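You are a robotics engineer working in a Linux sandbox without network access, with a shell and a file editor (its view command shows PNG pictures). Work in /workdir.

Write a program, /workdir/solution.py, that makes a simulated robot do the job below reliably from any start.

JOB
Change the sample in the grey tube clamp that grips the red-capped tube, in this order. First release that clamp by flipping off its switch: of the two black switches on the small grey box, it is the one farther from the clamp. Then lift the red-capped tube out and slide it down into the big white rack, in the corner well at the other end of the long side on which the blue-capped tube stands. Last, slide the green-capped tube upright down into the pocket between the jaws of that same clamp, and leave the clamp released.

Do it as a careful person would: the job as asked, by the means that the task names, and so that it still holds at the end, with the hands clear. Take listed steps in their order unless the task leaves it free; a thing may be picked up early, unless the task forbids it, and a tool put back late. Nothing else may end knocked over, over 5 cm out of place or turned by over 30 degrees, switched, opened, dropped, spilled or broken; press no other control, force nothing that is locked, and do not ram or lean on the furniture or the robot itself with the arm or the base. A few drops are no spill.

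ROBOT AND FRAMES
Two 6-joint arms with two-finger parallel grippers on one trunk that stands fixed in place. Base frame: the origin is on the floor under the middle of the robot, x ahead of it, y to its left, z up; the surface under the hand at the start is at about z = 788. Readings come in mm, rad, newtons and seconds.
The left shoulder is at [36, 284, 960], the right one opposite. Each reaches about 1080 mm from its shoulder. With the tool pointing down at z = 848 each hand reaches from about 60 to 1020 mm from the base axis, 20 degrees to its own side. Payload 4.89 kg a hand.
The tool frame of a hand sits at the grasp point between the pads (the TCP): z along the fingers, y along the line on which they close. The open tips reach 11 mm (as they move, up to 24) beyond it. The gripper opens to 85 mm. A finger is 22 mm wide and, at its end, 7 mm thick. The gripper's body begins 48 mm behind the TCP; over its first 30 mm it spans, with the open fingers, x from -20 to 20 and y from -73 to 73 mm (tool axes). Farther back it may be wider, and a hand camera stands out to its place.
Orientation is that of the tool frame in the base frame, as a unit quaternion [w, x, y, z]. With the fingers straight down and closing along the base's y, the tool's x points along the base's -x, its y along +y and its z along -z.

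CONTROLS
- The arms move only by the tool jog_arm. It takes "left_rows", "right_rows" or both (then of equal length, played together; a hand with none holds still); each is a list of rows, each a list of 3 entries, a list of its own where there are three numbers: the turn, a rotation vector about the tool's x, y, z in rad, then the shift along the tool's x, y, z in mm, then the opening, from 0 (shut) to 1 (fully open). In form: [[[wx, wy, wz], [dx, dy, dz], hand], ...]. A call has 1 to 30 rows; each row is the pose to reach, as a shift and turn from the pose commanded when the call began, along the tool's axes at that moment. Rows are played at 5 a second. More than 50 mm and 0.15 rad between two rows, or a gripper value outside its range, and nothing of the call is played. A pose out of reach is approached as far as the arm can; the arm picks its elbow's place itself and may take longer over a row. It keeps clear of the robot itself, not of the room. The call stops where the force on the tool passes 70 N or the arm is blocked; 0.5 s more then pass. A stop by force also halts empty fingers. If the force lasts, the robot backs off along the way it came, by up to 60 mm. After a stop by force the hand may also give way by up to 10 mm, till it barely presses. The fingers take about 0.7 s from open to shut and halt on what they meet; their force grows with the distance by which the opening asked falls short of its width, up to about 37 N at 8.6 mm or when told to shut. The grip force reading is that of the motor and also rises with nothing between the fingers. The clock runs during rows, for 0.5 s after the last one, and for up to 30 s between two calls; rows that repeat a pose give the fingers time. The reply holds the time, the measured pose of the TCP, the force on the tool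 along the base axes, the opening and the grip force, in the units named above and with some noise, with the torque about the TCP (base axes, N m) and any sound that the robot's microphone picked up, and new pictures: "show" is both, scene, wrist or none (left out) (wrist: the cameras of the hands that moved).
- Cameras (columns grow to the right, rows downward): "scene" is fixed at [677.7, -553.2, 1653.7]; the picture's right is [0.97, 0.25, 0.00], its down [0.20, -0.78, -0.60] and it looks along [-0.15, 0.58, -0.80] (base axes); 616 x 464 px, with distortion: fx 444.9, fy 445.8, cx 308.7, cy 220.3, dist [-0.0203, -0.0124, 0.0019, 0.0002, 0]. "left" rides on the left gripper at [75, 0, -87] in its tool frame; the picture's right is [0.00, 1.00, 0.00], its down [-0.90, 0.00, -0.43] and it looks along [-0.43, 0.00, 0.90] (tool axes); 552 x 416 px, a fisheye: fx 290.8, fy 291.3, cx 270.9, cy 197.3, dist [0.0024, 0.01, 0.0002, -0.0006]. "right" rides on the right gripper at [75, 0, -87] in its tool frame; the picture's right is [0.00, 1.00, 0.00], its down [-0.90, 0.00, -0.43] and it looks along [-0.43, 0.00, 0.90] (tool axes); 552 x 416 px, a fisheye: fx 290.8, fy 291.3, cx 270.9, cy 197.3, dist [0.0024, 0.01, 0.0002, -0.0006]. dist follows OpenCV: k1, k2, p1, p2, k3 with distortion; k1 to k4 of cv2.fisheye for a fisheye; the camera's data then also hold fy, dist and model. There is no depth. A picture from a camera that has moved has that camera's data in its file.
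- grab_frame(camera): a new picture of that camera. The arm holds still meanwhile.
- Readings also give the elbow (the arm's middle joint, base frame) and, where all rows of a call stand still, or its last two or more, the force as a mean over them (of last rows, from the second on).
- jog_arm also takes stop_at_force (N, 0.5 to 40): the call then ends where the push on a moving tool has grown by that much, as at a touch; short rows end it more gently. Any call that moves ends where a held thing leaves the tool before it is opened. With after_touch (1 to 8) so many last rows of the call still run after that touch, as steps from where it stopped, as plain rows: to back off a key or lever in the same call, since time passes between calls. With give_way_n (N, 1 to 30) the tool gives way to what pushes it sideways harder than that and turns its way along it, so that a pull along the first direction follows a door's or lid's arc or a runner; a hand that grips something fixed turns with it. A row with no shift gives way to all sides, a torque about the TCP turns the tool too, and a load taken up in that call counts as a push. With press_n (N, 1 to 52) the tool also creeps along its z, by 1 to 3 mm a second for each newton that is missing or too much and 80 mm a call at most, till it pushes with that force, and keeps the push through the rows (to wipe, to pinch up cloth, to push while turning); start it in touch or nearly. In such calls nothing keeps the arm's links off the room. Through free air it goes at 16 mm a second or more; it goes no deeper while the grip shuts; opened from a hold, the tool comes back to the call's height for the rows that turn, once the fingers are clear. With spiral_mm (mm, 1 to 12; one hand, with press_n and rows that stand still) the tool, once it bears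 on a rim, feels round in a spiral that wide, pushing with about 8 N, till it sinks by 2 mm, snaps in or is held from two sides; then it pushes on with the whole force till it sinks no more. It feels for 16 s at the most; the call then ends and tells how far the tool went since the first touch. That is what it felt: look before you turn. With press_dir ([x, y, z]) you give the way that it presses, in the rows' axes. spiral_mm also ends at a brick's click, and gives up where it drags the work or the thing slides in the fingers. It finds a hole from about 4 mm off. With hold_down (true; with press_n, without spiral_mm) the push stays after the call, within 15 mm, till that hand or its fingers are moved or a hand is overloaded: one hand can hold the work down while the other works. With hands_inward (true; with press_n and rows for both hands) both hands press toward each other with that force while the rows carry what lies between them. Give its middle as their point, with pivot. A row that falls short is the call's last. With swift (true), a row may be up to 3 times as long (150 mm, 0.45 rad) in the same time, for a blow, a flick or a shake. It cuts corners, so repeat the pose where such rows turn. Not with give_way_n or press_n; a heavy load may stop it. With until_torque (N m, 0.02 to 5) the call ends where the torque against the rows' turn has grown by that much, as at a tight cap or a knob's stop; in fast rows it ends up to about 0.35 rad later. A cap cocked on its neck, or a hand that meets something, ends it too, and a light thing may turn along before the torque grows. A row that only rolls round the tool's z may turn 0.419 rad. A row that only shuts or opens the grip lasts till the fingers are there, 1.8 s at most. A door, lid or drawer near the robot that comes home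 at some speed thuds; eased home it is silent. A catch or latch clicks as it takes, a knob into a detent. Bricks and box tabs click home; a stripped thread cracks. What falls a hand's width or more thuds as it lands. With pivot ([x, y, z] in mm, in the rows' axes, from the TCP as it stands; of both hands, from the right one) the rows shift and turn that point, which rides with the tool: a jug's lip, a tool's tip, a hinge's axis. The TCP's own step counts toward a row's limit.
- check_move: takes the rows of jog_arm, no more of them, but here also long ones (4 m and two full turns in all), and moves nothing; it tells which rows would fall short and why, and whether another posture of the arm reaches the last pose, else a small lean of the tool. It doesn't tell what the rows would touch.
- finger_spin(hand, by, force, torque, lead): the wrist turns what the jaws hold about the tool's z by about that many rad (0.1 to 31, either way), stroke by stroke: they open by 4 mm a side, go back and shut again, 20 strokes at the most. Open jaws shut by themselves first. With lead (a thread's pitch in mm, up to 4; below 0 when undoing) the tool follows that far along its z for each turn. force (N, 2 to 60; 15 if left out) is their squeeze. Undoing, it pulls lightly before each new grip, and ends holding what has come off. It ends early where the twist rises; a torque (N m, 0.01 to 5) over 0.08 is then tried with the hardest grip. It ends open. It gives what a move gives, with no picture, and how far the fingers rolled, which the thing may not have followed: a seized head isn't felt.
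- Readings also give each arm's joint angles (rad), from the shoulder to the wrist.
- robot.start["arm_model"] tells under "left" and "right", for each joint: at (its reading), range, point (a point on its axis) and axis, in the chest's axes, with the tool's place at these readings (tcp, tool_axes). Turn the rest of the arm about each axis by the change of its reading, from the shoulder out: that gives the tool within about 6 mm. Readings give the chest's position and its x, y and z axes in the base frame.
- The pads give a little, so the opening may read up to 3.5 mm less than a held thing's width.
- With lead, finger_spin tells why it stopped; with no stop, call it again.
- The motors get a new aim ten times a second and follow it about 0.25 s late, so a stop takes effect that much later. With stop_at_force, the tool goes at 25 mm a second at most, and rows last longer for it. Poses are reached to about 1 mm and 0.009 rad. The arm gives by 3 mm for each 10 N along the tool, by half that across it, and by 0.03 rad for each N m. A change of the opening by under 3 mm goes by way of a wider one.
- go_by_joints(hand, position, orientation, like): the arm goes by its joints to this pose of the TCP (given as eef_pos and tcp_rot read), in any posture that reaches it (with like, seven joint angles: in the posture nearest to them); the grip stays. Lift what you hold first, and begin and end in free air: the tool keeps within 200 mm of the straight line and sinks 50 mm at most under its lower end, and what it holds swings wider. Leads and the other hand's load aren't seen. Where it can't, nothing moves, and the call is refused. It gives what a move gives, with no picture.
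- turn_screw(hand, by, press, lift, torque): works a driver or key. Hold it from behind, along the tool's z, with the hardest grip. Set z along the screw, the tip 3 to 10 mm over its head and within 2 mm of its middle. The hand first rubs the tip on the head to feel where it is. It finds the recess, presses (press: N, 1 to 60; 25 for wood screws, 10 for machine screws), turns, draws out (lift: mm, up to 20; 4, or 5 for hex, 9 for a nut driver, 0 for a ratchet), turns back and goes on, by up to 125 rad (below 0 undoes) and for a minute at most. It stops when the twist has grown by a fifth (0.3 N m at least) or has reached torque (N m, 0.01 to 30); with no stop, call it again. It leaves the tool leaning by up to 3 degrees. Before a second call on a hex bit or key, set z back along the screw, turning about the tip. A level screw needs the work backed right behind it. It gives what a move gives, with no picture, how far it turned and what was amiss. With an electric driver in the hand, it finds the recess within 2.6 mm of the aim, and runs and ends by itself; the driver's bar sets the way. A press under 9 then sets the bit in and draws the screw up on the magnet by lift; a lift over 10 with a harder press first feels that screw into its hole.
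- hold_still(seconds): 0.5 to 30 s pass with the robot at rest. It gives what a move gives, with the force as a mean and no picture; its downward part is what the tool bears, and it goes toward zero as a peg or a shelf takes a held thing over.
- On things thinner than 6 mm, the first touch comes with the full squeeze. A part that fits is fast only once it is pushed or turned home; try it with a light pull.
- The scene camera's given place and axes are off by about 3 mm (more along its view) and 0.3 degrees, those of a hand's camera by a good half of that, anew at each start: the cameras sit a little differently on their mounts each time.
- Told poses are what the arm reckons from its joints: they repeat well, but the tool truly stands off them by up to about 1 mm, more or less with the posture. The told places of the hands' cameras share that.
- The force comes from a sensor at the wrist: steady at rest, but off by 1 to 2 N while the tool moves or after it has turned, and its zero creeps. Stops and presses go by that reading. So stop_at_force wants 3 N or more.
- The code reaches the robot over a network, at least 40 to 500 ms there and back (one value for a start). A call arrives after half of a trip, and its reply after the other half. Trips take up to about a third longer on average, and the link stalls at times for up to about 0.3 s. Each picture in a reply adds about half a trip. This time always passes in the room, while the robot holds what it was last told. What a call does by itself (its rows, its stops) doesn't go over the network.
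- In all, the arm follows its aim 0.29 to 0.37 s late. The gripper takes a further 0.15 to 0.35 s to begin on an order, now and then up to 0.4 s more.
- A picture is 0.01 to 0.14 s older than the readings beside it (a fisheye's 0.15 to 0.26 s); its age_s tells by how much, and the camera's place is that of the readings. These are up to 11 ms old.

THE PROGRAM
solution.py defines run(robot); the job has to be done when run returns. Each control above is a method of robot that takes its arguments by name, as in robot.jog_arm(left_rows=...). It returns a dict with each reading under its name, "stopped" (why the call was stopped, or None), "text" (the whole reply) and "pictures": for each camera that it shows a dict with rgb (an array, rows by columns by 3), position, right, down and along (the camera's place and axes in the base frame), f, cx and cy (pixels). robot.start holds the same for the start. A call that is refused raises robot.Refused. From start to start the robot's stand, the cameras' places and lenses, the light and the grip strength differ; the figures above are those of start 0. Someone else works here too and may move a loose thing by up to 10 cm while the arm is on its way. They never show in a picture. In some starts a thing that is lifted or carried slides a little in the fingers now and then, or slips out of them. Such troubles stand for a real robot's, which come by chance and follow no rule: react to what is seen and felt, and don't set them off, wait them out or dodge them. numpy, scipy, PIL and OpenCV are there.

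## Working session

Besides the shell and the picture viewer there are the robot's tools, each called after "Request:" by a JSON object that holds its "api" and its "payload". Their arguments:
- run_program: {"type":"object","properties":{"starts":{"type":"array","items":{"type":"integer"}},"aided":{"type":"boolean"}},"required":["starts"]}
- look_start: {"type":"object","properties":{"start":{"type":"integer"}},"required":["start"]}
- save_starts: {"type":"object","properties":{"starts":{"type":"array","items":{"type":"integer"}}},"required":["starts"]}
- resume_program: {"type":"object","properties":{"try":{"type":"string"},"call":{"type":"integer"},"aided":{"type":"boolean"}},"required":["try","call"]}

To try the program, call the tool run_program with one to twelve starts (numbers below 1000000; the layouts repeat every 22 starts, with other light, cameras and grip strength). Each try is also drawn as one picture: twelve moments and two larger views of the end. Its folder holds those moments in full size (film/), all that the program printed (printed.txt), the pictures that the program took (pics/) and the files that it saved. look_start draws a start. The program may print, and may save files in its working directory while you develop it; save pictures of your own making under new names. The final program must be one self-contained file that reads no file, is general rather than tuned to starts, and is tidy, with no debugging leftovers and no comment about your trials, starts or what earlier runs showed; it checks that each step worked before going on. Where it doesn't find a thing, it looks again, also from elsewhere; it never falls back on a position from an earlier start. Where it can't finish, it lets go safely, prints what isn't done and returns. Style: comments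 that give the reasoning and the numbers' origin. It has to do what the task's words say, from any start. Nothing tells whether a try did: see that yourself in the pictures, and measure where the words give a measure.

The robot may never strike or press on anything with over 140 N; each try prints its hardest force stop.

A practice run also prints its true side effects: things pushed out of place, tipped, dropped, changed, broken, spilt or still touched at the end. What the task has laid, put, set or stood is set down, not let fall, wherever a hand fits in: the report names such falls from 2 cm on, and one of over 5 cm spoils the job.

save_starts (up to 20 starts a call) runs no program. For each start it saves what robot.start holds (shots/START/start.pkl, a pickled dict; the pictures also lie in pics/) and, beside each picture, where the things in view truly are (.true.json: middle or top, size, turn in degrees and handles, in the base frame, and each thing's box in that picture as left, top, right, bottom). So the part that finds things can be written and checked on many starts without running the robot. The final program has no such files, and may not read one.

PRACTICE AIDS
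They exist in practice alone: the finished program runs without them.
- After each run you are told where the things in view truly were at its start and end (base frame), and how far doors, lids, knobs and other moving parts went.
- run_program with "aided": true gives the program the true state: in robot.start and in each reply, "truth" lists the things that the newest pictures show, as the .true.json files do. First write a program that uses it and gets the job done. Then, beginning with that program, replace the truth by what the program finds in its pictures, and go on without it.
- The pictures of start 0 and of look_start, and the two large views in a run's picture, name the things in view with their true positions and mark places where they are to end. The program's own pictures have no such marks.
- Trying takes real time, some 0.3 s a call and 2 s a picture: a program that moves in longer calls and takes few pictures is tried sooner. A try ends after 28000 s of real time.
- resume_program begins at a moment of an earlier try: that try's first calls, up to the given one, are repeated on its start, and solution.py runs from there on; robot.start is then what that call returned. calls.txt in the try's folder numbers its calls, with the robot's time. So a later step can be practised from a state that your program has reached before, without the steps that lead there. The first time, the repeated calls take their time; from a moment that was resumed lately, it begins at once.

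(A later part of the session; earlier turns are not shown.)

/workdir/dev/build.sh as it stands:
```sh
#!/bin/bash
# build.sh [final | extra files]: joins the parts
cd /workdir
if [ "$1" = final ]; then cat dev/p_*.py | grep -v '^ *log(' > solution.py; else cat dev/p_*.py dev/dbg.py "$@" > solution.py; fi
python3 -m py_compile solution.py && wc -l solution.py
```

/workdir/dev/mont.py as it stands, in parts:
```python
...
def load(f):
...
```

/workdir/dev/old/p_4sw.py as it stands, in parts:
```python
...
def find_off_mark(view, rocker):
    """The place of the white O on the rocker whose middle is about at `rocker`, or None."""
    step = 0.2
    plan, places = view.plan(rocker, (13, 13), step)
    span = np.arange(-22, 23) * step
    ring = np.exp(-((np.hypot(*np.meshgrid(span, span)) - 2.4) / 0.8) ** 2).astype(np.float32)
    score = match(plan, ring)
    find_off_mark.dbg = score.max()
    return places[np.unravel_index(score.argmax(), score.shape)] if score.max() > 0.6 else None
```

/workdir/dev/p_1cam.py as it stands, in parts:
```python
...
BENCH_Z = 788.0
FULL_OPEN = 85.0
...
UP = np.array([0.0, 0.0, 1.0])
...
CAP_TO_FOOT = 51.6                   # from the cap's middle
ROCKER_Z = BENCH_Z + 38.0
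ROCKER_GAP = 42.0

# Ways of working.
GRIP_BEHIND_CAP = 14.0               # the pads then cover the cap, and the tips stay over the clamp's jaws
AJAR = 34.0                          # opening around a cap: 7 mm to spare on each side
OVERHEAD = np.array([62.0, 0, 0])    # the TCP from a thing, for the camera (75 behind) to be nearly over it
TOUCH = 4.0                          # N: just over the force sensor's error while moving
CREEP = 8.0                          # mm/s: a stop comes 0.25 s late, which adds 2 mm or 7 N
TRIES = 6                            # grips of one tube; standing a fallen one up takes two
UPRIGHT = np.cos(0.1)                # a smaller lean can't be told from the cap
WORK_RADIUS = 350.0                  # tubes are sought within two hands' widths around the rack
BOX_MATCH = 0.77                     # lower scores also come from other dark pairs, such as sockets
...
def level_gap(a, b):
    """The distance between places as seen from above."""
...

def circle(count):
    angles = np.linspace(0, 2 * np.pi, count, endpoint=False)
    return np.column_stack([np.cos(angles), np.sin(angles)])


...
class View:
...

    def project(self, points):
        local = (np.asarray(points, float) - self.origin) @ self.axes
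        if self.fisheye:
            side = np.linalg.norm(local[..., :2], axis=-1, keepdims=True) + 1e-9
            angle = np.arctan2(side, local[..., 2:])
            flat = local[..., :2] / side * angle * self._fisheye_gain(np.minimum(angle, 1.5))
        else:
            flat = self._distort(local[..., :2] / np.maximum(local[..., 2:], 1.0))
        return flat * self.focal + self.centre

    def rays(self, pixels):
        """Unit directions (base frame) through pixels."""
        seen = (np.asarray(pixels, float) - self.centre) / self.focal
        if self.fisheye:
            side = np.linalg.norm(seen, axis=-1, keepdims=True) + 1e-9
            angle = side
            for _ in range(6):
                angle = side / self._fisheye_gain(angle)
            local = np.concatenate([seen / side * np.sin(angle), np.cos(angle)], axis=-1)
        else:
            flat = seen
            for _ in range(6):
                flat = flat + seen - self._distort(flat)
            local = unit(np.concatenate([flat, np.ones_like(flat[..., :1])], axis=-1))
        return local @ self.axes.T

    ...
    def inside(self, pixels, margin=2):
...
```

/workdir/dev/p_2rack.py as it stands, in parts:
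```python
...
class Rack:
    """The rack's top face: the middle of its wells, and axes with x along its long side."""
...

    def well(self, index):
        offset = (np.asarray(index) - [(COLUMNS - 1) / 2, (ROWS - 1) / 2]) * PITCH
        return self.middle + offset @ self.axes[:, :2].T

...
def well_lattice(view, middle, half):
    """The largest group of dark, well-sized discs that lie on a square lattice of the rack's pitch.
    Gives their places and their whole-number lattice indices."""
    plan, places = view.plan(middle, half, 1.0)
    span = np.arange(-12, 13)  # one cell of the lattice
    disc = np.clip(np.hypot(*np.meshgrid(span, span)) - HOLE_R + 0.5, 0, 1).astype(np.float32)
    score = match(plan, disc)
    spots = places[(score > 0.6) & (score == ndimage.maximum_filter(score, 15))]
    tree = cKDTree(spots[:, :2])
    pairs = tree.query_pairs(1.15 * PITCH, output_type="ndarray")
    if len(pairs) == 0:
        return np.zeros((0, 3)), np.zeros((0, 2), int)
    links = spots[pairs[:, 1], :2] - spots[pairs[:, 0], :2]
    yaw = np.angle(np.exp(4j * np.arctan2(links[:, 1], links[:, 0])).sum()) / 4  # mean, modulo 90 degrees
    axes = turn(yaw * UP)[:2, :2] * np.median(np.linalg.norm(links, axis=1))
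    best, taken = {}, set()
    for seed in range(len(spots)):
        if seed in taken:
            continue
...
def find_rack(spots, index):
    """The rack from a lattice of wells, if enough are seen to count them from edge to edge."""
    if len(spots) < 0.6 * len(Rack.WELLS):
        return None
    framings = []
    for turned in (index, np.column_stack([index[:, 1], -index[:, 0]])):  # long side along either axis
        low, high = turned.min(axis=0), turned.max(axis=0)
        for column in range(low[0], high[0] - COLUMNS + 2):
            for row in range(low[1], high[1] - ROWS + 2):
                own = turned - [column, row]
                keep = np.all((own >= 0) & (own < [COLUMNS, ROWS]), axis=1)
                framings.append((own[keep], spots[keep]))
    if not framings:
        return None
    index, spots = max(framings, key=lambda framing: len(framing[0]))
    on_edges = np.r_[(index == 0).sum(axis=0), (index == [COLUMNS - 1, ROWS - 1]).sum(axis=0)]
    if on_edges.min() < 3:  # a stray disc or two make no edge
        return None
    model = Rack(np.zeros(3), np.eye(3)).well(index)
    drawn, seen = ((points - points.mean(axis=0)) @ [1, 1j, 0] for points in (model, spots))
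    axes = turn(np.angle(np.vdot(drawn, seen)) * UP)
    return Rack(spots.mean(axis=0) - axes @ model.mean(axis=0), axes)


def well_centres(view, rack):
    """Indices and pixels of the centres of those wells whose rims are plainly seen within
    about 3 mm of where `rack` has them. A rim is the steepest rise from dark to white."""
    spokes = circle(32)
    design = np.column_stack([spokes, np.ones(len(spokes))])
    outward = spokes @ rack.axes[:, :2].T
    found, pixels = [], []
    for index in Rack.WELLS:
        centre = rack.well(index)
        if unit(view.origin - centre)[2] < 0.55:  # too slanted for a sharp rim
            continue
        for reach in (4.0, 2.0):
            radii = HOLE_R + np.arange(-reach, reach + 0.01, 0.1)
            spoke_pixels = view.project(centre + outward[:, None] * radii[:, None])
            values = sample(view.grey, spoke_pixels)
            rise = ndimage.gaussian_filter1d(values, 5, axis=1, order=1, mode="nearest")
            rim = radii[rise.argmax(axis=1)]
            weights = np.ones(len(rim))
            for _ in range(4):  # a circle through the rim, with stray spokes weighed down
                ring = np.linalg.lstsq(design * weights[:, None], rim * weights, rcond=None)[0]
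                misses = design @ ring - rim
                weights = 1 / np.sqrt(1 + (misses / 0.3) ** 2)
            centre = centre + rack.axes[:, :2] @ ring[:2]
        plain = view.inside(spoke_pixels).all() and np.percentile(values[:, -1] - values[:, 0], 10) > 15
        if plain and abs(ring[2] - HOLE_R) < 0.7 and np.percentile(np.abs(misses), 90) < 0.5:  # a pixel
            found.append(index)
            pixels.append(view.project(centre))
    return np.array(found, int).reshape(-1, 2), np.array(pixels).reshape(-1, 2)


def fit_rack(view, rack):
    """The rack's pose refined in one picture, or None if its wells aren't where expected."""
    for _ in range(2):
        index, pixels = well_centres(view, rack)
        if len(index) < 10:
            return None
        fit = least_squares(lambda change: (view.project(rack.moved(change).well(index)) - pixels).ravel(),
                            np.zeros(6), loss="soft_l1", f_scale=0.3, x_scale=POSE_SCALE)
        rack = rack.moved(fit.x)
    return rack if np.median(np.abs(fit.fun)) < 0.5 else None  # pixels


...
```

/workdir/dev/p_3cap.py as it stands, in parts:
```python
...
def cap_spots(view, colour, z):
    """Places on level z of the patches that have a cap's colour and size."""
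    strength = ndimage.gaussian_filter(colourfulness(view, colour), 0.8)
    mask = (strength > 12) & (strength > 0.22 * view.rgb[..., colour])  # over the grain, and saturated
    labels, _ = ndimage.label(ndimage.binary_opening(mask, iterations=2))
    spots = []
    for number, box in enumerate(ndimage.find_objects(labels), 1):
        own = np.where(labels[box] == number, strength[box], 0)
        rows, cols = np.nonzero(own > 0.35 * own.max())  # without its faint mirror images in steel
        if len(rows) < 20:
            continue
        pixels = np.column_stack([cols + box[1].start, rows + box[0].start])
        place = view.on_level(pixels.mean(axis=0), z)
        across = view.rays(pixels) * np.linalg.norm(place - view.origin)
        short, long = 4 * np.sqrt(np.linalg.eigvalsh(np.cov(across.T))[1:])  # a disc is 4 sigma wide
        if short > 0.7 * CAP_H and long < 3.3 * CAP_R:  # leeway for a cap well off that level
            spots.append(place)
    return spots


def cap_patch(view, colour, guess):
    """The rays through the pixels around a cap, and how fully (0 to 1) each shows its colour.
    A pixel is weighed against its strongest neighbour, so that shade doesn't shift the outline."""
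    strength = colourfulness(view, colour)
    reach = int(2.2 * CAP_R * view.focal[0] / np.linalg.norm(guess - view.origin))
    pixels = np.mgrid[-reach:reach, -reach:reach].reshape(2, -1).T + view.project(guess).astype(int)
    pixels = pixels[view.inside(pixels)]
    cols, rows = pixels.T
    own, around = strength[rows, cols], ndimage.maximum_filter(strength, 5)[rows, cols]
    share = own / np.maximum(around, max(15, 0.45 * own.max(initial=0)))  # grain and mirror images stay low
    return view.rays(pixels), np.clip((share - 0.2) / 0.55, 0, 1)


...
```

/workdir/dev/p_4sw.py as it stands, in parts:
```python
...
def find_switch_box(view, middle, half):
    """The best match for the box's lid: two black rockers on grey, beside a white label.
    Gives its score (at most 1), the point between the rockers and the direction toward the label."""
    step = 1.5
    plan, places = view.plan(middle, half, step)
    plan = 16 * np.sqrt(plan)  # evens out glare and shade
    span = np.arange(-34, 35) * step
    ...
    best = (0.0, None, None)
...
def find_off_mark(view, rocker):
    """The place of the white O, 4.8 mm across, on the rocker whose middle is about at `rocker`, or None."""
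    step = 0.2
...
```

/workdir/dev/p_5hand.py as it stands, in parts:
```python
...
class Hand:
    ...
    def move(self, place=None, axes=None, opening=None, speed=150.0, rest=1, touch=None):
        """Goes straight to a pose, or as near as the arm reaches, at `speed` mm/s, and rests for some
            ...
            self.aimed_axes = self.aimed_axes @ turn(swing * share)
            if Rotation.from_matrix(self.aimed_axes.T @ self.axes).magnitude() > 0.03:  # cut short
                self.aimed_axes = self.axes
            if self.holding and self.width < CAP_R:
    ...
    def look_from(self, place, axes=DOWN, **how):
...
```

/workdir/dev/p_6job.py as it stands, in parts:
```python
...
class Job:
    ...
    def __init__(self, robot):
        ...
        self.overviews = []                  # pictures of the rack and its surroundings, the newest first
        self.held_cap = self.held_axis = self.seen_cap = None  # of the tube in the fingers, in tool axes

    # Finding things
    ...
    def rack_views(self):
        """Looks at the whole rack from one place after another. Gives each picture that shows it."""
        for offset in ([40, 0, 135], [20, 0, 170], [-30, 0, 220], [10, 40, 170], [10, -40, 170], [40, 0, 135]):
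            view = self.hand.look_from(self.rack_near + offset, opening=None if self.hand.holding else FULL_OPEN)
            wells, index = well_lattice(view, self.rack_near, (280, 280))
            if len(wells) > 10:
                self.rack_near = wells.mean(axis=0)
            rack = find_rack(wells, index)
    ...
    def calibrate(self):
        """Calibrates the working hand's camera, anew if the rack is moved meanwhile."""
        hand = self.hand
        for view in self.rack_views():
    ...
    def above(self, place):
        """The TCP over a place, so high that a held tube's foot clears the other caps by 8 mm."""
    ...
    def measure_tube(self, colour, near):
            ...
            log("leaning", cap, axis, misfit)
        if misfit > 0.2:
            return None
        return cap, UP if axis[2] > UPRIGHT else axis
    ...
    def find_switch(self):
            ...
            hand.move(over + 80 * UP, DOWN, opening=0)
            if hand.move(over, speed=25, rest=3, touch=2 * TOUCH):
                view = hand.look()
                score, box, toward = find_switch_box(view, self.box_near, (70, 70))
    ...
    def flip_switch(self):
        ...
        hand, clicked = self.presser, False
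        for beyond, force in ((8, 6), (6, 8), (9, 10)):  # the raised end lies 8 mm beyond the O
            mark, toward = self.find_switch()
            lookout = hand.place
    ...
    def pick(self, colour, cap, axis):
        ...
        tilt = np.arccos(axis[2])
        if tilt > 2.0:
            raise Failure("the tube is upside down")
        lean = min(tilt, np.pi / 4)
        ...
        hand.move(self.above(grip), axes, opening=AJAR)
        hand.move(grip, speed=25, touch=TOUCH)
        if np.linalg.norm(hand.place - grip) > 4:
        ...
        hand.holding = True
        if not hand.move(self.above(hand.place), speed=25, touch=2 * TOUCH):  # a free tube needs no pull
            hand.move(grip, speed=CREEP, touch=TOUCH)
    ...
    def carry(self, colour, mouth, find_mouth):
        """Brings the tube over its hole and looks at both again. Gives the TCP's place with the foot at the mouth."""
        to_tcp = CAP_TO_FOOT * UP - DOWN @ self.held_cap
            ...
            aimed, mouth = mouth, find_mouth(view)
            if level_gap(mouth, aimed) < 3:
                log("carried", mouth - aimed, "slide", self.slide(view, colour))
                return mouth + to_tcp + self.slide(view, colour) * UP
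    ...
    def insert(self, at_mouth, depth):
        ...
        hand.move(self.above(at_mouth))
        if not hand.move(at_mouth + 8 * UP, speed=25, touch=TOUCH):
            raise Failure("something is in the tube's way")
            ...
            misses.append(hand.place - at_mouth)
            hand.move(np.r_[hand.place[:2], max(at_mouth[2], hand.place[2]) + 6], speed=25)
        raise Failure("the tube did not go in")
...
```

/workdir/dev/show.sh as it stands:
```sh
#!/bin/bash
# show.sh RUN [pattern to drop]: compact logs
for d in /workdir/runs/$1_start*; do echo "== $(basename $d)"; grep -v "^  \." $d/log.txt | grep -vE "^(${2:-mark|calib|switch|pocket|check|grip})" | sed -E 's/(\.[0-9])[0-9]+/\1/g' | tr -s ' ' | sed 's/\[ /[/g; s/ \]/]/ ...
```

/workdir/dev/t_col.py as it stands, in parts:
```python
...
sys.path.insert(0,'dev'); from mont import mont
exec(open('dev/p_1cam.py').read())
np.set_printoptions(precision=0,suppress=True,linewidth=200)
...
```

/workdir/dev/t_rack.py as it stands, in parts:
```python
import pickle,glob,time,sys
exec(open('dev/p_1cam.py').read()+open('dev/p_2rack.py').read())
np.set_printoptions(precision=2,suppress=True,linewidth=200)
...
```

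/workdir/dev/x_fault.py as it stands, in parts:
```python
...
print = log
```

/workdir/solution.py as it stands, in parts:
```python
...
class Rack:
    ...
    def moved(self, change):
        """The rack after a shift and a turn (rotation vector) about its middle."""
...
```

Request:
{"api": "run_program", "payload": {"starts": [5,3,24], "aided": true}}

```text
start 5: the program ran to its end; ended at 277 s after 156 calls; force stops 0; side effects: none; picture: runs/016_start5/film.png
truly, at the start (base frame, mm): tube clamp switch middle [511.0, 211.0, 824.0], turned to 24.0 degrees (shut 0.0, open 24.0); sample tube middle [687.0, -312.0, 837.0], turned -108.0 degrees; rack well A12 top [682.0, -233.0, 805.0], turned -90.0 degrees; sample tube middle [753.0, -115.0, 833.0], turned -90.0 degrees; tube clamp pocket top [688.0, -312.0, 804.0], turned -90.0 degrees; side clamp switch middle [509.0, 169.0, 824.0], turned to -0.0 degrees (shut 0.0, open 24.0); tube cap middle [682.0, 26.0, 857.0], turned -90.0 degrees; tube cap middle [687.0, -312.0, 861.0], turned -108.0 degrees; sample tube middle [682.0, 26.0, 833.0], turned -90.0 degrees; warmer switch middle [582.0, 295.0, 837.0], turned to -0.0 degrees (shut 0.0, open 24.0); fresh tip middle [680.0, -529.0, 878.0], turned -90.0 degrees; narrow tube rack middle [650.0, -31.0, 820.0], turned -90.0 degrees; clamp jaw middle [699.0, -323.0, 837.0], slid to 4.4 (shut 0.0, open 7.0); fresh tip middle [680.0, -538.0, 878.0], turned -90.0 degrees; fresh tip middle [689.0, -529.0, 878.0], turned -90.0 degrees; clamp jaw middle [699.0, -300.0, 837.0], slid to 4.5 (shut 0.0, open 7.0)
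truly, at the end (base frame, mm): tube clamp switch middle [509.0, 211.0, 824.0], turned to -0.0 degrees (shut 0.0, open 24.0); sample tube middle [683.0, -233.0, 833.0], turned -108.0 degrees; rack well A12 top [683.0, -233.0, 805.0], turned -90.0 degrees; sample tube middle [688.0, -312.0, 832.0], turned -90.0 degrees; tube clamp pocket top [688.0, -312.0, 804.0], turned -90.0 degrees; tube cap middle [688.0, -312.0, 856.0], turned -90.0 degrees; tube cap middle [683.0, -233.0, 857.0], turned -108.0 degrees; clamp jaw middle [699.0, -296.0, 837.0], slid to -0.0 (shut 0.0, open 7.0); clamp jaw middle [699.0, -327.0, 837.0], slid to -0.0 (shut 0.0, open 7.0); fresh tip middle [689.0, -529.0, 878.0], turned -90.0 degrees; fresh tip middle [680.0, -529.0, 878.0], turned -90.0 degrees; fresh tip middle [698.0, -529.0, 878.0], turned -90.0 degrees; fresh tip middle [707.0, -529.0, 878.0], turned -90.0 degrees; large well block middle [711.0, -440.0, 808.0], turned -90.0 degrees; fresh tip middle [716.0, -529.0, 878.0], turned -90.0 degrees; fresh tip middle [725.0, -529.0, 878.0], turned -90.0 degrees
truly, parts that move: tube clamp switch turns from 0 (shut) to 24 (open) degrees: 24 at the start, -0 to 24 on the way, -0 at the end; side clamp switch turns from 0 (shut) to 24 (open) degrees: -0 at the start, -0 to -0 on the way, -0 at the end; warmer switch turns from 0 (shut) to 24 (open) degrees: -0 at the start, -0 to -0 on the way, -0 at the end; clamp jaw slides from 0 (shut) to 7 (open) mm: 4.4 at the start, -0 to 4.7 on the way, -0 at the end; side clamp jaw slides from 0 (shut) to 7 (open) mm: -0 at the start, -0 to -0 on the way, -0 at the end; warmer dial turns from 0 (shut) to 180 (open) degrees: -0 at the start, -0 to -0 on the way, -0 at the end

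start 3: the program ran to its end; ended at 234 s after 119 calls; force stops 0; side effects: none; picture: runs/016_start3/film.png
truly, at the start (base frame, mm): tube clamp switch middle [561.0, 211.0, 824.0], turned to 24.0 degrees (shut 0.0, open 24.0); sample tube middle [737.0, -312.0, 837.0], turned -108.0 degrees; rack well A12 top [732.0, -233.0, 805.0], turned -90.0 degrees; tube clamp pocket top [738.0, -312.0, 804.0], turned -90.0 degrees; side clamp switch middle [559.0, 169.0, 824.0], turned to -0.0 degrees (shut 0.0, open 24.0); warmer switch middle [632.0, 295.0, 837.0], turned to -0.0 degrees (shut 0.0, open 24.0); warmer dial middle [633.0, 349.0, 845.0], turned to -0.0 degrees (shut 0.0, open 180.0); tube cap middle [732.0, 26.0, 857.0], turned -90.0 degrees; blue tube rack middle [525.0, 340.0, 804.0], turned -90.0 degrees; block warmer middle [687.0, 324.0, 830.0], turned -90.0 degrees; narrow tube rack middle [700.0, -31.0, 820.0], turned -90.0 degrees; tube cap middle [737.0, -312.0, 861.0], turned -108.0 degrees; mixer switch middle [628.0, 435.0, 831.0], turned to -0.0 degrees (shut 0.0, open 24.0); mixer cup middle [703.0, 465.0, 884.0], slid to -0.0 (shut 0.0, open 4.0); block warmer plug middle [883.0, 300.0, 893.0], turned -90.0 degrees; small beaker middle [525.0, 460.0, 816.0], turned -90.0 degrees
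truly, at the end (base frame, mm): tube clamp switch middle [559.0, 211.0, 824.0], turned to -0.0 degrees (shut 0.0, open 24.0); sample tube middle [733.0, -233.0, 833.0], turned -108.0 degrees; rack well A12 top [733.0, -233.0, 805.0], turned -90.0 degrees; sample tube middle [738.0, -311.0, 832.0], turned -52.0 degrees; tube clamp pocket top [738.0, -312.0, 804.0], turned -90.0 degrees; tube cap middle [738.0, -311.0, 856.0], turned -52.0 degrees; tube cap middle [733.0, -233.0, 857.0], turned -108.0 degrees; clamp jaw middle [749.0, -327.0, 837.0], slid to -0.0 (shut 0.0, open 7.0); clamp jaw middle [749.0, -296.0, 837.0], slid to -0.0 (shut 0.0, open 7.0); fresh tip middle [739.0, -529.0, 878.0], turned -90.0 degrees; fresh tip middle [730.0, -529.0, 878.0], turned -90.0 degrees; fresh tip middle [748.0, -529.0, 878.0], turned -90.0 degrees; fresh tip middle [757.0, -529.0, 878.0], turned -90.0 degrees; fresh tip middle [766.0, -529.0, 878.0], turned -90.0 degrees; large well block middle [761.0, -440.0, 808.0], turned -90.0 degrees; fresh tip middle [775.0, -529.0, 878.0], turned -90.0 degrees
truly, parts that move: tube clamp switch turns from 0 (shut) to 24 (open) degrees: 24 at the start, -0 to 24 on the way, -0 at the end; side clamp switch turns from 0 (shut) to 24 (open) degrees: -0 at the start, -0 to -0 on the way, -0 at the end; warmer switch turns from 0 (shut) to 24 (open) degrees: -0 at the start, -0 to -0 on the way, -0 at the end; warmer dial turns from 0 (shut) to 180 (open) degrees: -0 at the start, -0 to -0 on the way, -0 at the end; mixer switch turns from 0 (shut) to 24 (open) degrees: -0 at the start, -0 to -0 on the way, -0 at the end; mixer cup slides from 0 (shut) to 4 (open) mm: -0 at the start, -0 to -0 on the way, -0 at the end; clamp jaw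 slides from 0 (shut) to 7 (open) mm: 4.6 at the start, -0 to 4.7 on the way, -0 at the end; side clamp jaw slides from 0 (shut) to 7 (open) mm: -0 at the start, -0 to -0 on the way, -0 at the end

start 24: the program ran to its end; ended at 207 s after 106 calls; force stops 0; side effects: none; picture: runs/016_start24/film.png
truly, at the start (base frame, mm): tube clamp switch middle [511.0, 211.0, 824.0], turned to 24.0 degrees (shut 0.0, open 24.0); sample tube middle [687.0, -312.0, 837.0], turned -108.0 degrees; rack well A12 top [682.0, -233.0, 805.0], turned -90.0 degrees; sample tube middle [753.0, -115.0, 833.0], turned -90.0 degrees; tube clamp pocket top [688.0, -312.0, 804.0], turned -90.0 degrees; fresh tip middle [680.0, -529.0, 878.0], turned -90.0 degrees; fresh tip middle [689.0, -529.0, 878.0], turned -90.0 degrees; fresh tip middle [698.0, -529.0, 878.0], turned -90.0 degrees; fresh tip middle [680.0, -538.0, 878.0], turned -90.0 degrees; fresh tip middle [707.0, -529.0, 878.0], turned -90.0 degrees; fresh tip middle [689.0, -538.0, 878.0], turned -90.0 degrees; fresh tip middle [716.0, -529.0, 878.0], turned -90.0 degrees; fresh tip middle [698.0, -538.0, 878.0], turned -90.0 degrees; fresh tip middle [707.0, -538.0, 878.0], turned -90.0 degrees; fresh tip middle [680.0, -547.0, 878.0], turned -90.0 degrees; fresh tip middle [725.0, -529.0, 878.0], turned -90.0 degrees
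truly, at the end (base frame, mm): tube clamp switch middle [509.0, 211.0, 824.0], turned to -0.0 degrees (shut 0.0, open 24.0); sample tube middle [682.0, -233.0, 833.0], turned -106.0 degrees; rack well A12 top [683.0, -233.0, 805.0], turned -90.0 degrees; sample tube middle [688.0, -311.0, 832.0], turned -90.0 degrees; tube clamp pocket top [688.0, -312.0, 804.0], turned -90.0 degrees; tube cap middle [688.0, -311.0, 856.0], turned -90.0 degrees; tube cap middle [682.0, -233.0, 857.0], turned -106.0 degrees; clamp jaw middle [699.0, -327.0, 837.0], slid to -0.0 (shut 0.0, open 7.0); clamp jaw middle [699.0, -296.0, 837.0], slid to -0.0 (shut 0.0, open 7.0); fresh tip middle [689.0, -529.0, 878.0], turned -90.0 degrees; fresh tip middle [680.0, -529.0, 878.0], turned -90.0 degrees; fresh tip middle [698.0, -529.0, 878.0], turned -90.0 degrees; fresh tip middle [707.0, -529.0, 878.0], turned -90.0 degrees; fresh tip middle [716.0, -529.0, 878.0], turned -90.0 degrees; large well block middle [711.0, -440.0, 808.0], turned -90.0 degrees; fresh tip middle [725.0, -529.0, 878.0], turned -90.0 degrees
truly, parts that move: tube clamp switch turns from 0 (shut) to 24 (open) degrees: 24 at the start, -0 to 24 on the way, -0 at the end; clamp jaw slides from 0 (shut) to 7 (open) mm: 4.4 at the start, -0 to 4.7 on the way, -0 at the end; side clamp jaw slides from 0 (shut) to 7 (open) mm: -0 at the start, -0 to -0 on the way, -0 at the end; side clamp switch turns from 0 (shut) to 24 (open) degrees: -0 at the start, -0 to -0 on the way, -0 at the end; warmer switch turns from 0 (shut) to 24 (open) degrees: -0 at the start, -0 to -0 on the way, -0 at the end; warmer dial turns from 0 (shut) to 180 (open) degrees: -0 at the start, -0 to -0 on the way, -0 at the end
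```

```bash
cd /workdir; dev/show.sh 016; grep -A8 "^stood" runs/016_start5/log.txt | cut -c1-260; grep -B3 -A8 "^stood" runs/016_start3/log.txt | cut -c1-260
```

```text
== 016_start24
FAULTS {'slider': (0, 2.5, 0)};survey 0.8 [511.5 192. 826.] [761.6 -104.1 840.];rack 92 [764.4 -105.1 841.5];rack 90 [765.0 -104.1 840.3];cap 0 [687.6 -311.8 861.6] 0.0;box 0.8 [509. 191. 826.] [-1. 0. 0.];rack 90 [764.8 -104.3 840.1];cap 0 [687.4 -311.7 856.6] 0.0;carried [0.2 -0.2 0.5] slide -4.0;peck [0.1 0.0 4.0];peck [-1.8 1.0 3.4];peck [-1.5 -1.4 4.0];peck [1.5 0.3 3.8];peck [0.8 -1.2 4.2];peck [0.1 2.0 4.1];peck [-3.0 -0.0 -30.9];rack 90 [764.6 -104.0 840.2];cap 0 [682.2 -233.6 857.3] 0.0;cap 1 [752.6 -115.9 858.1] 0.0;carried [0. 0. 0.] slide -0.3;peck [-0.5 0.5 -16.4];cap 1 [687.5 -311.2 856.9] 0.0;
== 016_start3
FAULTS {'dropg': 0.2};survey 0.9 [559.5 189. 826.] [812.3 -103.6 840.];rack 90 [811.9 -104.2 841.2];rack 90 [814.3 -103.7 841.1];cap 0 [736.8 -311.5 863.1] 0.0;box 0.8 [560. 189.5 826.] [-1. 0. 0.];rack 90 [814.1 -103.8 841.0];cap 0 [736.6 -311.6 857.8] 0.0;carried [-0.1 0.0 0.4] slide 0.0;peck [0.5 0.1 -34.4];rack 90 [814.2 -103.8 841.0];cap 0 [732.5 -233.2 857.6] 0.0;cap 1 [802.2 -115.3 858.1] 0.0;Looking for the green-capped tube again: the tube slipped out of the fingers.;cap 1 [735.9 -142.8 849.5] 0.1;leaning [735.6 -142.5 851.0] [-0.9 0.4 0.0] 0.0;stood [590.5 -284.7 788.] [0.3 0.4 0.4];cap 1 [588.4 -283.3 842.7] 0.0;carried [0. 0. 0.] slide 0.3;peck [-0.0 -0.0 -16.4];cap 1 [737.0 -311.1 857.8] 0.0;
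== 016_start5
FAULTS {'slideg': (0, 0, -0.1)};survey 0.8 [519. 193.5 826.] [770.0 -101.4 840.];rack 88 [767.1 -106.8 838.6];rack 90 [765.4 -103.1 841.5];cap 0 [687.5 -310.6 864.1] 0.0;box 0.8 [509. 189.5 826.] [-1. 0. 0.];rack 92 [765.3 -103.1 841.4];cap 0 [687.5 -310.6 859.0] 0.0;carried [-0.0 0.0 0.4] slide 0.8;peck [0.3 0. -34.0];rack 92 [765.3 -102.6 841.5];cap 0 [683.4 -232.0 858.4] 0.0;cap 1 [753.3 -114.4 859.0] 0.0;carried [0. 0. 0.] slide 0.1;peck [0.2 0.0 -0.1];peck [-1.8 -0.1 -0.1];peck [2.3 0.0 -0.4];peck [-0.5 -1.9 -0.2];peck [-0.6 1.1 0.0];peck [1.3 -1.3 -0.5];peck [1.2 1.9 0.0];peck [-2.0 1.8 0.2];peck [-3.5 0.1 0.0];peck [-2.1 -1.6 -0.1];peck [3.5 -1.3 -0.9];peck [3.6 0.2 -0.4];peck [3.2 1.5 -0.1];peck [-3.4 -2.0 0.0];peck [-0.6 2.4 0.4];peck [1.2 -2.7 -0.4];Looking for the green-capped tube again: the tube did not go in.;stood [542.3 -265.3 788.] [-0. 0.3 2.4];cap 1 [534.3 -263.8 841.5] 0.0;carried [0. 0. 0.] slide -0.0;peck [0.2 0.2 -17.7];cap 1 [687.9 -310.8 858.4] 0.0;
stood [ 542.34 -265.35  788.  ] [-0.    0.35  2.42]
  . 130 r 231.90 [ 542.4 -264.9  856.5] F [-0.1, -0.6, -0.3] w 21.30 0.10  [('tube', [534.0, -265.0, 816.0], 0), (' cap', [534.0, -265.0, 840.0], 0)]
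  . 131 r 233.60 [ 542.4 -264.9  856.5] F [0.0, -0.4, 0.0] w 34.50 0.10  [('tube', [534.0, -265.0, 816.0], 0), (' cap', [534.0, -265.0, 840.0], 0)]
  . 132 r 236.00 [ 542.4 -264.8  937.2] F [0.2, -0.4, -0.9] w 34.50 0.00  
  . 133 r 237.90 [ 604.4 -265.5  938. ] F [-0.5, 0.1, -0.5] w 33.90 0.10  
  . 134 grab_frame 
  . 135 r 240.00 [ 542.9 -265.3  938. ] F [0.1, -0.6, 0.0] w 34.50 0.00  
  . 136 grab_frame 
cap 1 [ 534.3  -263.86  841.56] 0.01
  . 86 r 170.70 [ 608.  -285.4  937.4] F [0.6, -1.4, -3.6] w 19.70 20.70  [('tube', [589.0, -285.0, 902.0], 1), (' cap', [589.0, -285.0, 926.0], 1)]
  . 87 r 177.50 [ 608.1 -284.3  868. ] F [0.4, 0.2, 0.2] w 19.70 20.50  [('tube', [589.0, -284.0, 833.0], 1), (' cap', [589.0, -285.0, 857.0], 1)]
  . 88 r 180.20 [ 608.3 -284.3  850.7] F [0.0, 0.2, 1.4] w 19.70 20.40 ['stopped in row 10 (right hand): F'] [('tube', [589.0, -284.0, 816.0], 1), (' cap', [589.0, -284.0, 839.0], 1)]
stood [ 590.53 -284.71  788.  ] [0.3  0.41 0.49]
  . 89 r 181.60 [ 608.3 -284.3  850.7] F [-0.3, 0.3, -0.2] w 21.60 0.10  [('tube', [589.0, -283.0, 816.0], 0), (' cap', [589.0, -283.0, 840.0], 0)]
  . 90 r 183.20 [ 608.3 -284.3  850.8] F [-0.1, 0.4, -0.1] w 33.50 0.00  [('tube', [589.0, -283.0, 816.0], 0), (' cap', [589.0, -283.0, 840.0], 0)]
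  . 91 r 185.90 [ 608.1 -284.5  937.2] F [-0.5, -0.2, -0.7] w 33.50 0.20  
  . 92 r 188.70 [ 669.9 -284.4  937.8] F [-0.6, 0.2, 1.1] w 33.50 0.10  
  . 93 grab_frame 
  . 94 r 190.90 [ 608.1 -284.8  937.5] F [1.2, 0.5, 1.0] w 33.50 0.00  
  . 95 grab_frame 
  . 96 r 193.10 [ 650.7 -283.1  937.3] F [-0.3, 0.6, 1.7] w 33.50 0.10  
```

```bash
cd /workdir; cp -r dev dev_bak_$(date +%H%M); python3 - <<'EOF'
import re
def sub(path, pairs):
    s = open(path).read()
    for a, b in pairs:
        assert s.count(a) == 1, (path, a, s.count(a))
        s = s.replace(a, b)
    open(path, 'w').write(s)

sub('dev/p_1cam.py', [
 ("ROCKER_Z = BENCH_Z + 38.0\nROCKER_GAP = 42.0\n",
  "ROCKER_Z = BENCH_Z + 38.0            # the top of the two switches\n"
  "ROCKER_GAP = 42.0                    # between their middles\n"),
 ("# tubes are sought within two hands' widths around the rack", "# around the rack's middle: takes in the clamp and a tube that rolled"),
 ("# the pads then cover the cap, and the tips stay over the clamp's jaws", "# the pads then cover the cap, and the tips stay above the jaws"),
 ("# the TCP from a thing, for the camera (75 behind) to be nearly over it", "# the TCP from a thing, for the camera (75 back) to be nearly over it"),
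 ("def circle(count):\n", "def circle(count):\n    \"\"\"Evenly spread unit vectors in a plane.\"\"\"\n"),
 ("    def project(self, points):\n", "    def project(self, points):\n        \"\"\"The pixels at which points show, by OpenCV's two lens models.\"\"\"\n"),
 ("\"\"\"Unit directions (base frame) through pixels.\"\"\"", "\"\"\"Unit directions through pixels. The distortion is slight, so a few rounds undo it.\"\"\""),
])

sub('dev/p_2rack.py', [
 ("    def well(self, index):\n", "    def well(self, index):\n        \"\"\"The middle of the mouth of the well at (column, row).\"\"\"\n"),
 ("    spots = places[(score > 0.6) & (score == ndimage.maximum_filter(score, 15))]\n",
  "    # A lenient limit, and one peak to a disc's width: the lattice weeds out what is no well.\n"
  "    spots = places[(score > 0.6) & (score == ndimage.maximum_filter(score, 15))]\n"),
 ("output_type=\"ndarray\")\n", "output_type=\"ndarray\")  # neighbours, but no diagonal ones\n"),
 ("    if len(spots) < 0.6 * len(Rack.WELLS):\n", "    if len(spots) < 0.6 * len(Rack.WELLS):  # the fingers and tubes hide far fewer than the rest\n"),
 ("        for reach in (4.0, 2.0):\n", "        for reach in (4.0, 2.0):  # first widely, then around the centre just found\n"),
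 ("axis=1, order=1, mode=\"nearest\")\n", "axis=1, order=1, mode=\"nearest\")  # over a pixel\n"),
 ("        plain = view.inside(spoke_pixels).all()", "        # The rise has to top the grain all round, and the rim be round to a pixel, which is 0.5 mm.\n        plain = view.inside(spoke_pixels).all()"),
 ("< 0.5:  # a pixel\n", "< 0.5:\n"),
 ("        if len(index) < 10:\n", "        if len(index) < 10:  # too few to fix its tilt\n"),
])

sub('dev/p_3cap.py', [
 ("        if len(rows) < 20:\n", "        if len(rows) < 20:  # even the far scene camera shows a cap larger\n"),
 ("    return view.rays(pixels), np.clip((share - 0.2) / 0.55, 0, 1)\n", "    return view.rays(pixels), np.clip((share - 0.2) / 0.55, 0, 1)  # the outline lies at about half\n"),
])

sub('dev/p_4sw.py', [
 ("    step = 1.5\n", "    step = 1.5  # mm: about a pixel of a hand's camera from high up\n"),
 ("\"\"\"The place of the white O, 4.8 mm across, on the rocker whose middle is about at `rocker`, or None.\"\"\"",
  "\"\"\"The place of the white O on the rocker whose middle is about at `rocker`, or None.\n    The O is a ring 4.8 mm across; the bar at the other end matches that by less than 0.6.\"\"\""),
])
EOF
python3 - <<'EOF'
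import json,glob,collections
z=collections.defaultdict(set)
for f in glob.glob('/workdir/shots/*/pics/*.true.json'):
    d=json.load(open(f))
    items=d if isinstance(d,list) else d.get('things',d)
    for t in items:
        if t['name'] in('rack well A12','tube clamp pocket','tube clamp switch'):
            p=t.get('centre') or t.get('top') or t.get('middle'); z[t['name']].add(tuple(round(v) for v in p))
print(dict(z))
EOF
grep -h "^mark" runs/01[3-6]_start*/log.txt | sort | uniq -c | head -30
```

```text
{'tube clamp switch': {(561, 211, 824), (511, 211, 824), (511, 261, 824)}, 'rack well A12': {(682, -183, 805), (732, -233, 805), (682, -233, 805)}, 'tube clamp pocket': {(688, -262, 804), (688, -261, 804), (738, -312, 804), (688, -312, 804)}}
      1 mark 0.27
      1 mark 0.89
      1 mark 0.90
      3 mark 0.91
      2 mark 0.92
      5 mark 0.93
      5 mark 0.94
      2 mark 0.95
      1 mark 0.96
```

```bash
cd /workdir; python3 - <<'EOF'
def sub(path, pairs):
    s = open(path).read()
    for a, b in pairs:
        assert s.count(a) == 1, (path, a, s.count(a))
        s = s.replace(a, b)
    open(path, 'w').write(s)

sub('dev/p_4sw.py', [
 ("The O is a ring 4.8 mm across; the bar at the other end matches that by less than 0.6.",
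  "The O is a ring 4.8 mm across. A perfect match scores 1; the limit leaves room for blur."),
])
sub('dev/p_5hand.py', [
 ("            if Rotation.from_matrix(self.aimed_axes.T @ self.axes).magnitude() > 0.03:  # cut short\n",
  "            # Off by three times what the arm may miss by: the turn was cut short.\n"
  "            if Rotation.from_matrix(self.aimed_axes.T @ self.axes).magnitude() > 0.03:\n"),
])
sub('dev/p_6job.py', [
 ("        self.held_cap = self.held_axis = self.seen_cap = None  # of the tube in the fingers, in tool axes\n",
  "        self.held_cap = self.held_axis = None  # of the tube in the fingers, in tool axes\n"
  "        self.seen_cap = None                 # where the hand's camera had that cap as it was gripped\n"),
 ("        \"\"\"Looks at the whole rack from one place after another. Gives each picture that shows it.\"\"\"\n"
  "        for offset in ([40, 0, 135], [20, 0, 170], [-30, 0, 220], [10, 40, 170], [10, -40, 170], [40, 0, 135]):\n"
  "            view = self.hand.look_from(self.rack_near + offset, opening=None if self.hand.holding else FULL_OPEN)\n",
  "        \"\"\"Looks at the whole rack from one place after another. Gives each picture that shows it.\"\"\"\n"
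  "        nearest = [40, 0, 135]  # from here it just fits into the picture\n"
  "        for offset in (nearest, [20, 0, 170], [-30, 0, 220], [10, 40, 170], [10, -40, 170], nearest):\n"
  "            opening = None if self.hand.holding else FULL_OPEN  # open fingers hide the least\n"
  "            view = self.hand.look_from(self.rack_near + offset, opening=opening)\n"),
 ("            if len(wells) > 10:\n", "            if len(wells) > 10:  # even a part of it tells where to aim next\n"),
 ("        \"\"\"Calibrates the working hand's camera, anew if the rack is moved meanwhile.\"\"\"\n",
  "        \"\"\"Calibrates the working hand's camera, anew if the rack is moved meanwhile.\n"
  "        The hand turns about as far as keeps the rack in the picture.\"\"\"\n"),
 ("        if misfit > 0.2:\n", "        if misfit > 0.2:  # no pose of a cap explains that patch\n"),
 ("            if hand.move(over, speed=25, rest=3, touch=2 * TOUCH):\n", "            if hand.move(over, speed=GUARDED, rest=3, touch=2 * TOUCH):\n"),
 ("        for beyond, force in ((8, 6), (6, 8), (9, 10)):  # the raised end lies 8 mm beyond the O\n",
  "        # The raised end lies 8 mm beyond the O and gives way to a light push. Further tries push harder.\n"
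  "        for beyond, force in ((8, 6), (6, 8), (9, 10)):\n"),
 ("        if tilt > 2.0:\n", "        if tilt > 2.0:  # well past lying level\n"),
 ("hand.move(grip, speed=25, touch=TOUCH)", "hand.move(grip, speed=GUARDED, touch=TOUCH)"),
 ("hand.move(self.above(hand.place), speed=25, touch=2 * TOUCH)", "hand.move(self.above(hand.place), speed=GUARDED, touch=2 * TOUCH)"),
 ("hand.move(at_mouth + 8 * UP, speed=25, touch=TOUCH)", "hand.move(at_mouth + 8 * UP, speed=GUARDED, touch=TOUCH)"),
 ("hand.place[2]) + 6], speed=25)", "hand.place[2]) + 6], speed=GUARDED)"),
 ("\"\"\"Brings the tube over its hole and looks at both again. Gives the TCP's place with the foot at the mouth.\"\"\"",
  "\"\"\"Brings the tube over its hole and looks at both again, since either may have moved.\n        Gives the TCP's place with the tube's foot at the mouth.\"\"\""),
 ("            if level_gap(mouth, aimed) < 3:\n", "            if level_gap(mouth, aimed) < 3:  # no more than two sightings differ\n"),
])
sub('dev/p_1cam.py', [
 ("CREEP = 8.0 ", "GUARDED = 25.0                       # mm/s: the most that the arm goes while it feels for a touch\nCREEP = 8.0 "),
])
EOF
dev/build.sh final; awk '{ if (length($0) > 112) print FILENAME": "FNR": "length($0)": "$0 }' solution.py; grep -n "log\b\|log(\|start [0-9]\|trial\|run_\|pickle\|open(" solution.py; python3 -m pyflakes solution.py 2>&1 | head; python3 - <<'EOF'
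import ast,re
src=open('/workdir/solution.py').read(); t=ast.parse(src)
names=set()
for n in ast.walk(t):
    if isinstance(n,(ast.FunctionDef,ast.ClassDef)): names.add(n.name)
    if isinstance(n,ast.Name) and isinstance(n.ctx,ast.Store): names.add(n.id)
    if isinstance(n,ast.Attribute) and isinstance(n.ctx,ast.Store): names.add(n.attr)
loads={n.id for n in ast.walk(t) if isinstance(n,ast.Name) and isinstance(n.ctx,ast.Load)}|{n.attr for n in ast.walk(t) if isinstance(n,ast.Attribute) and isinstance(n.ctx,ast.Load)}
print('unused',names-loads)
import builtins
args={a.arg for n in ast.walk(t) if isinstance(n,ast.arguments) for a in n.args+([n.kwarg] if n.kwarg else [])}
print('undefined',{n.id for n in ast.walk(t) if isinstance(n,ast.Name)}-names-args-set(dir(builtins)))
EOF
```

```text
928 solution.py
python3.13: No module named pyflakes
unused {'run', '__init__', '_'}
undefined {'ndimage', 'why', 'least_squares', 'np', 'cv2', 'cKDTree', 'Rotation'}
```

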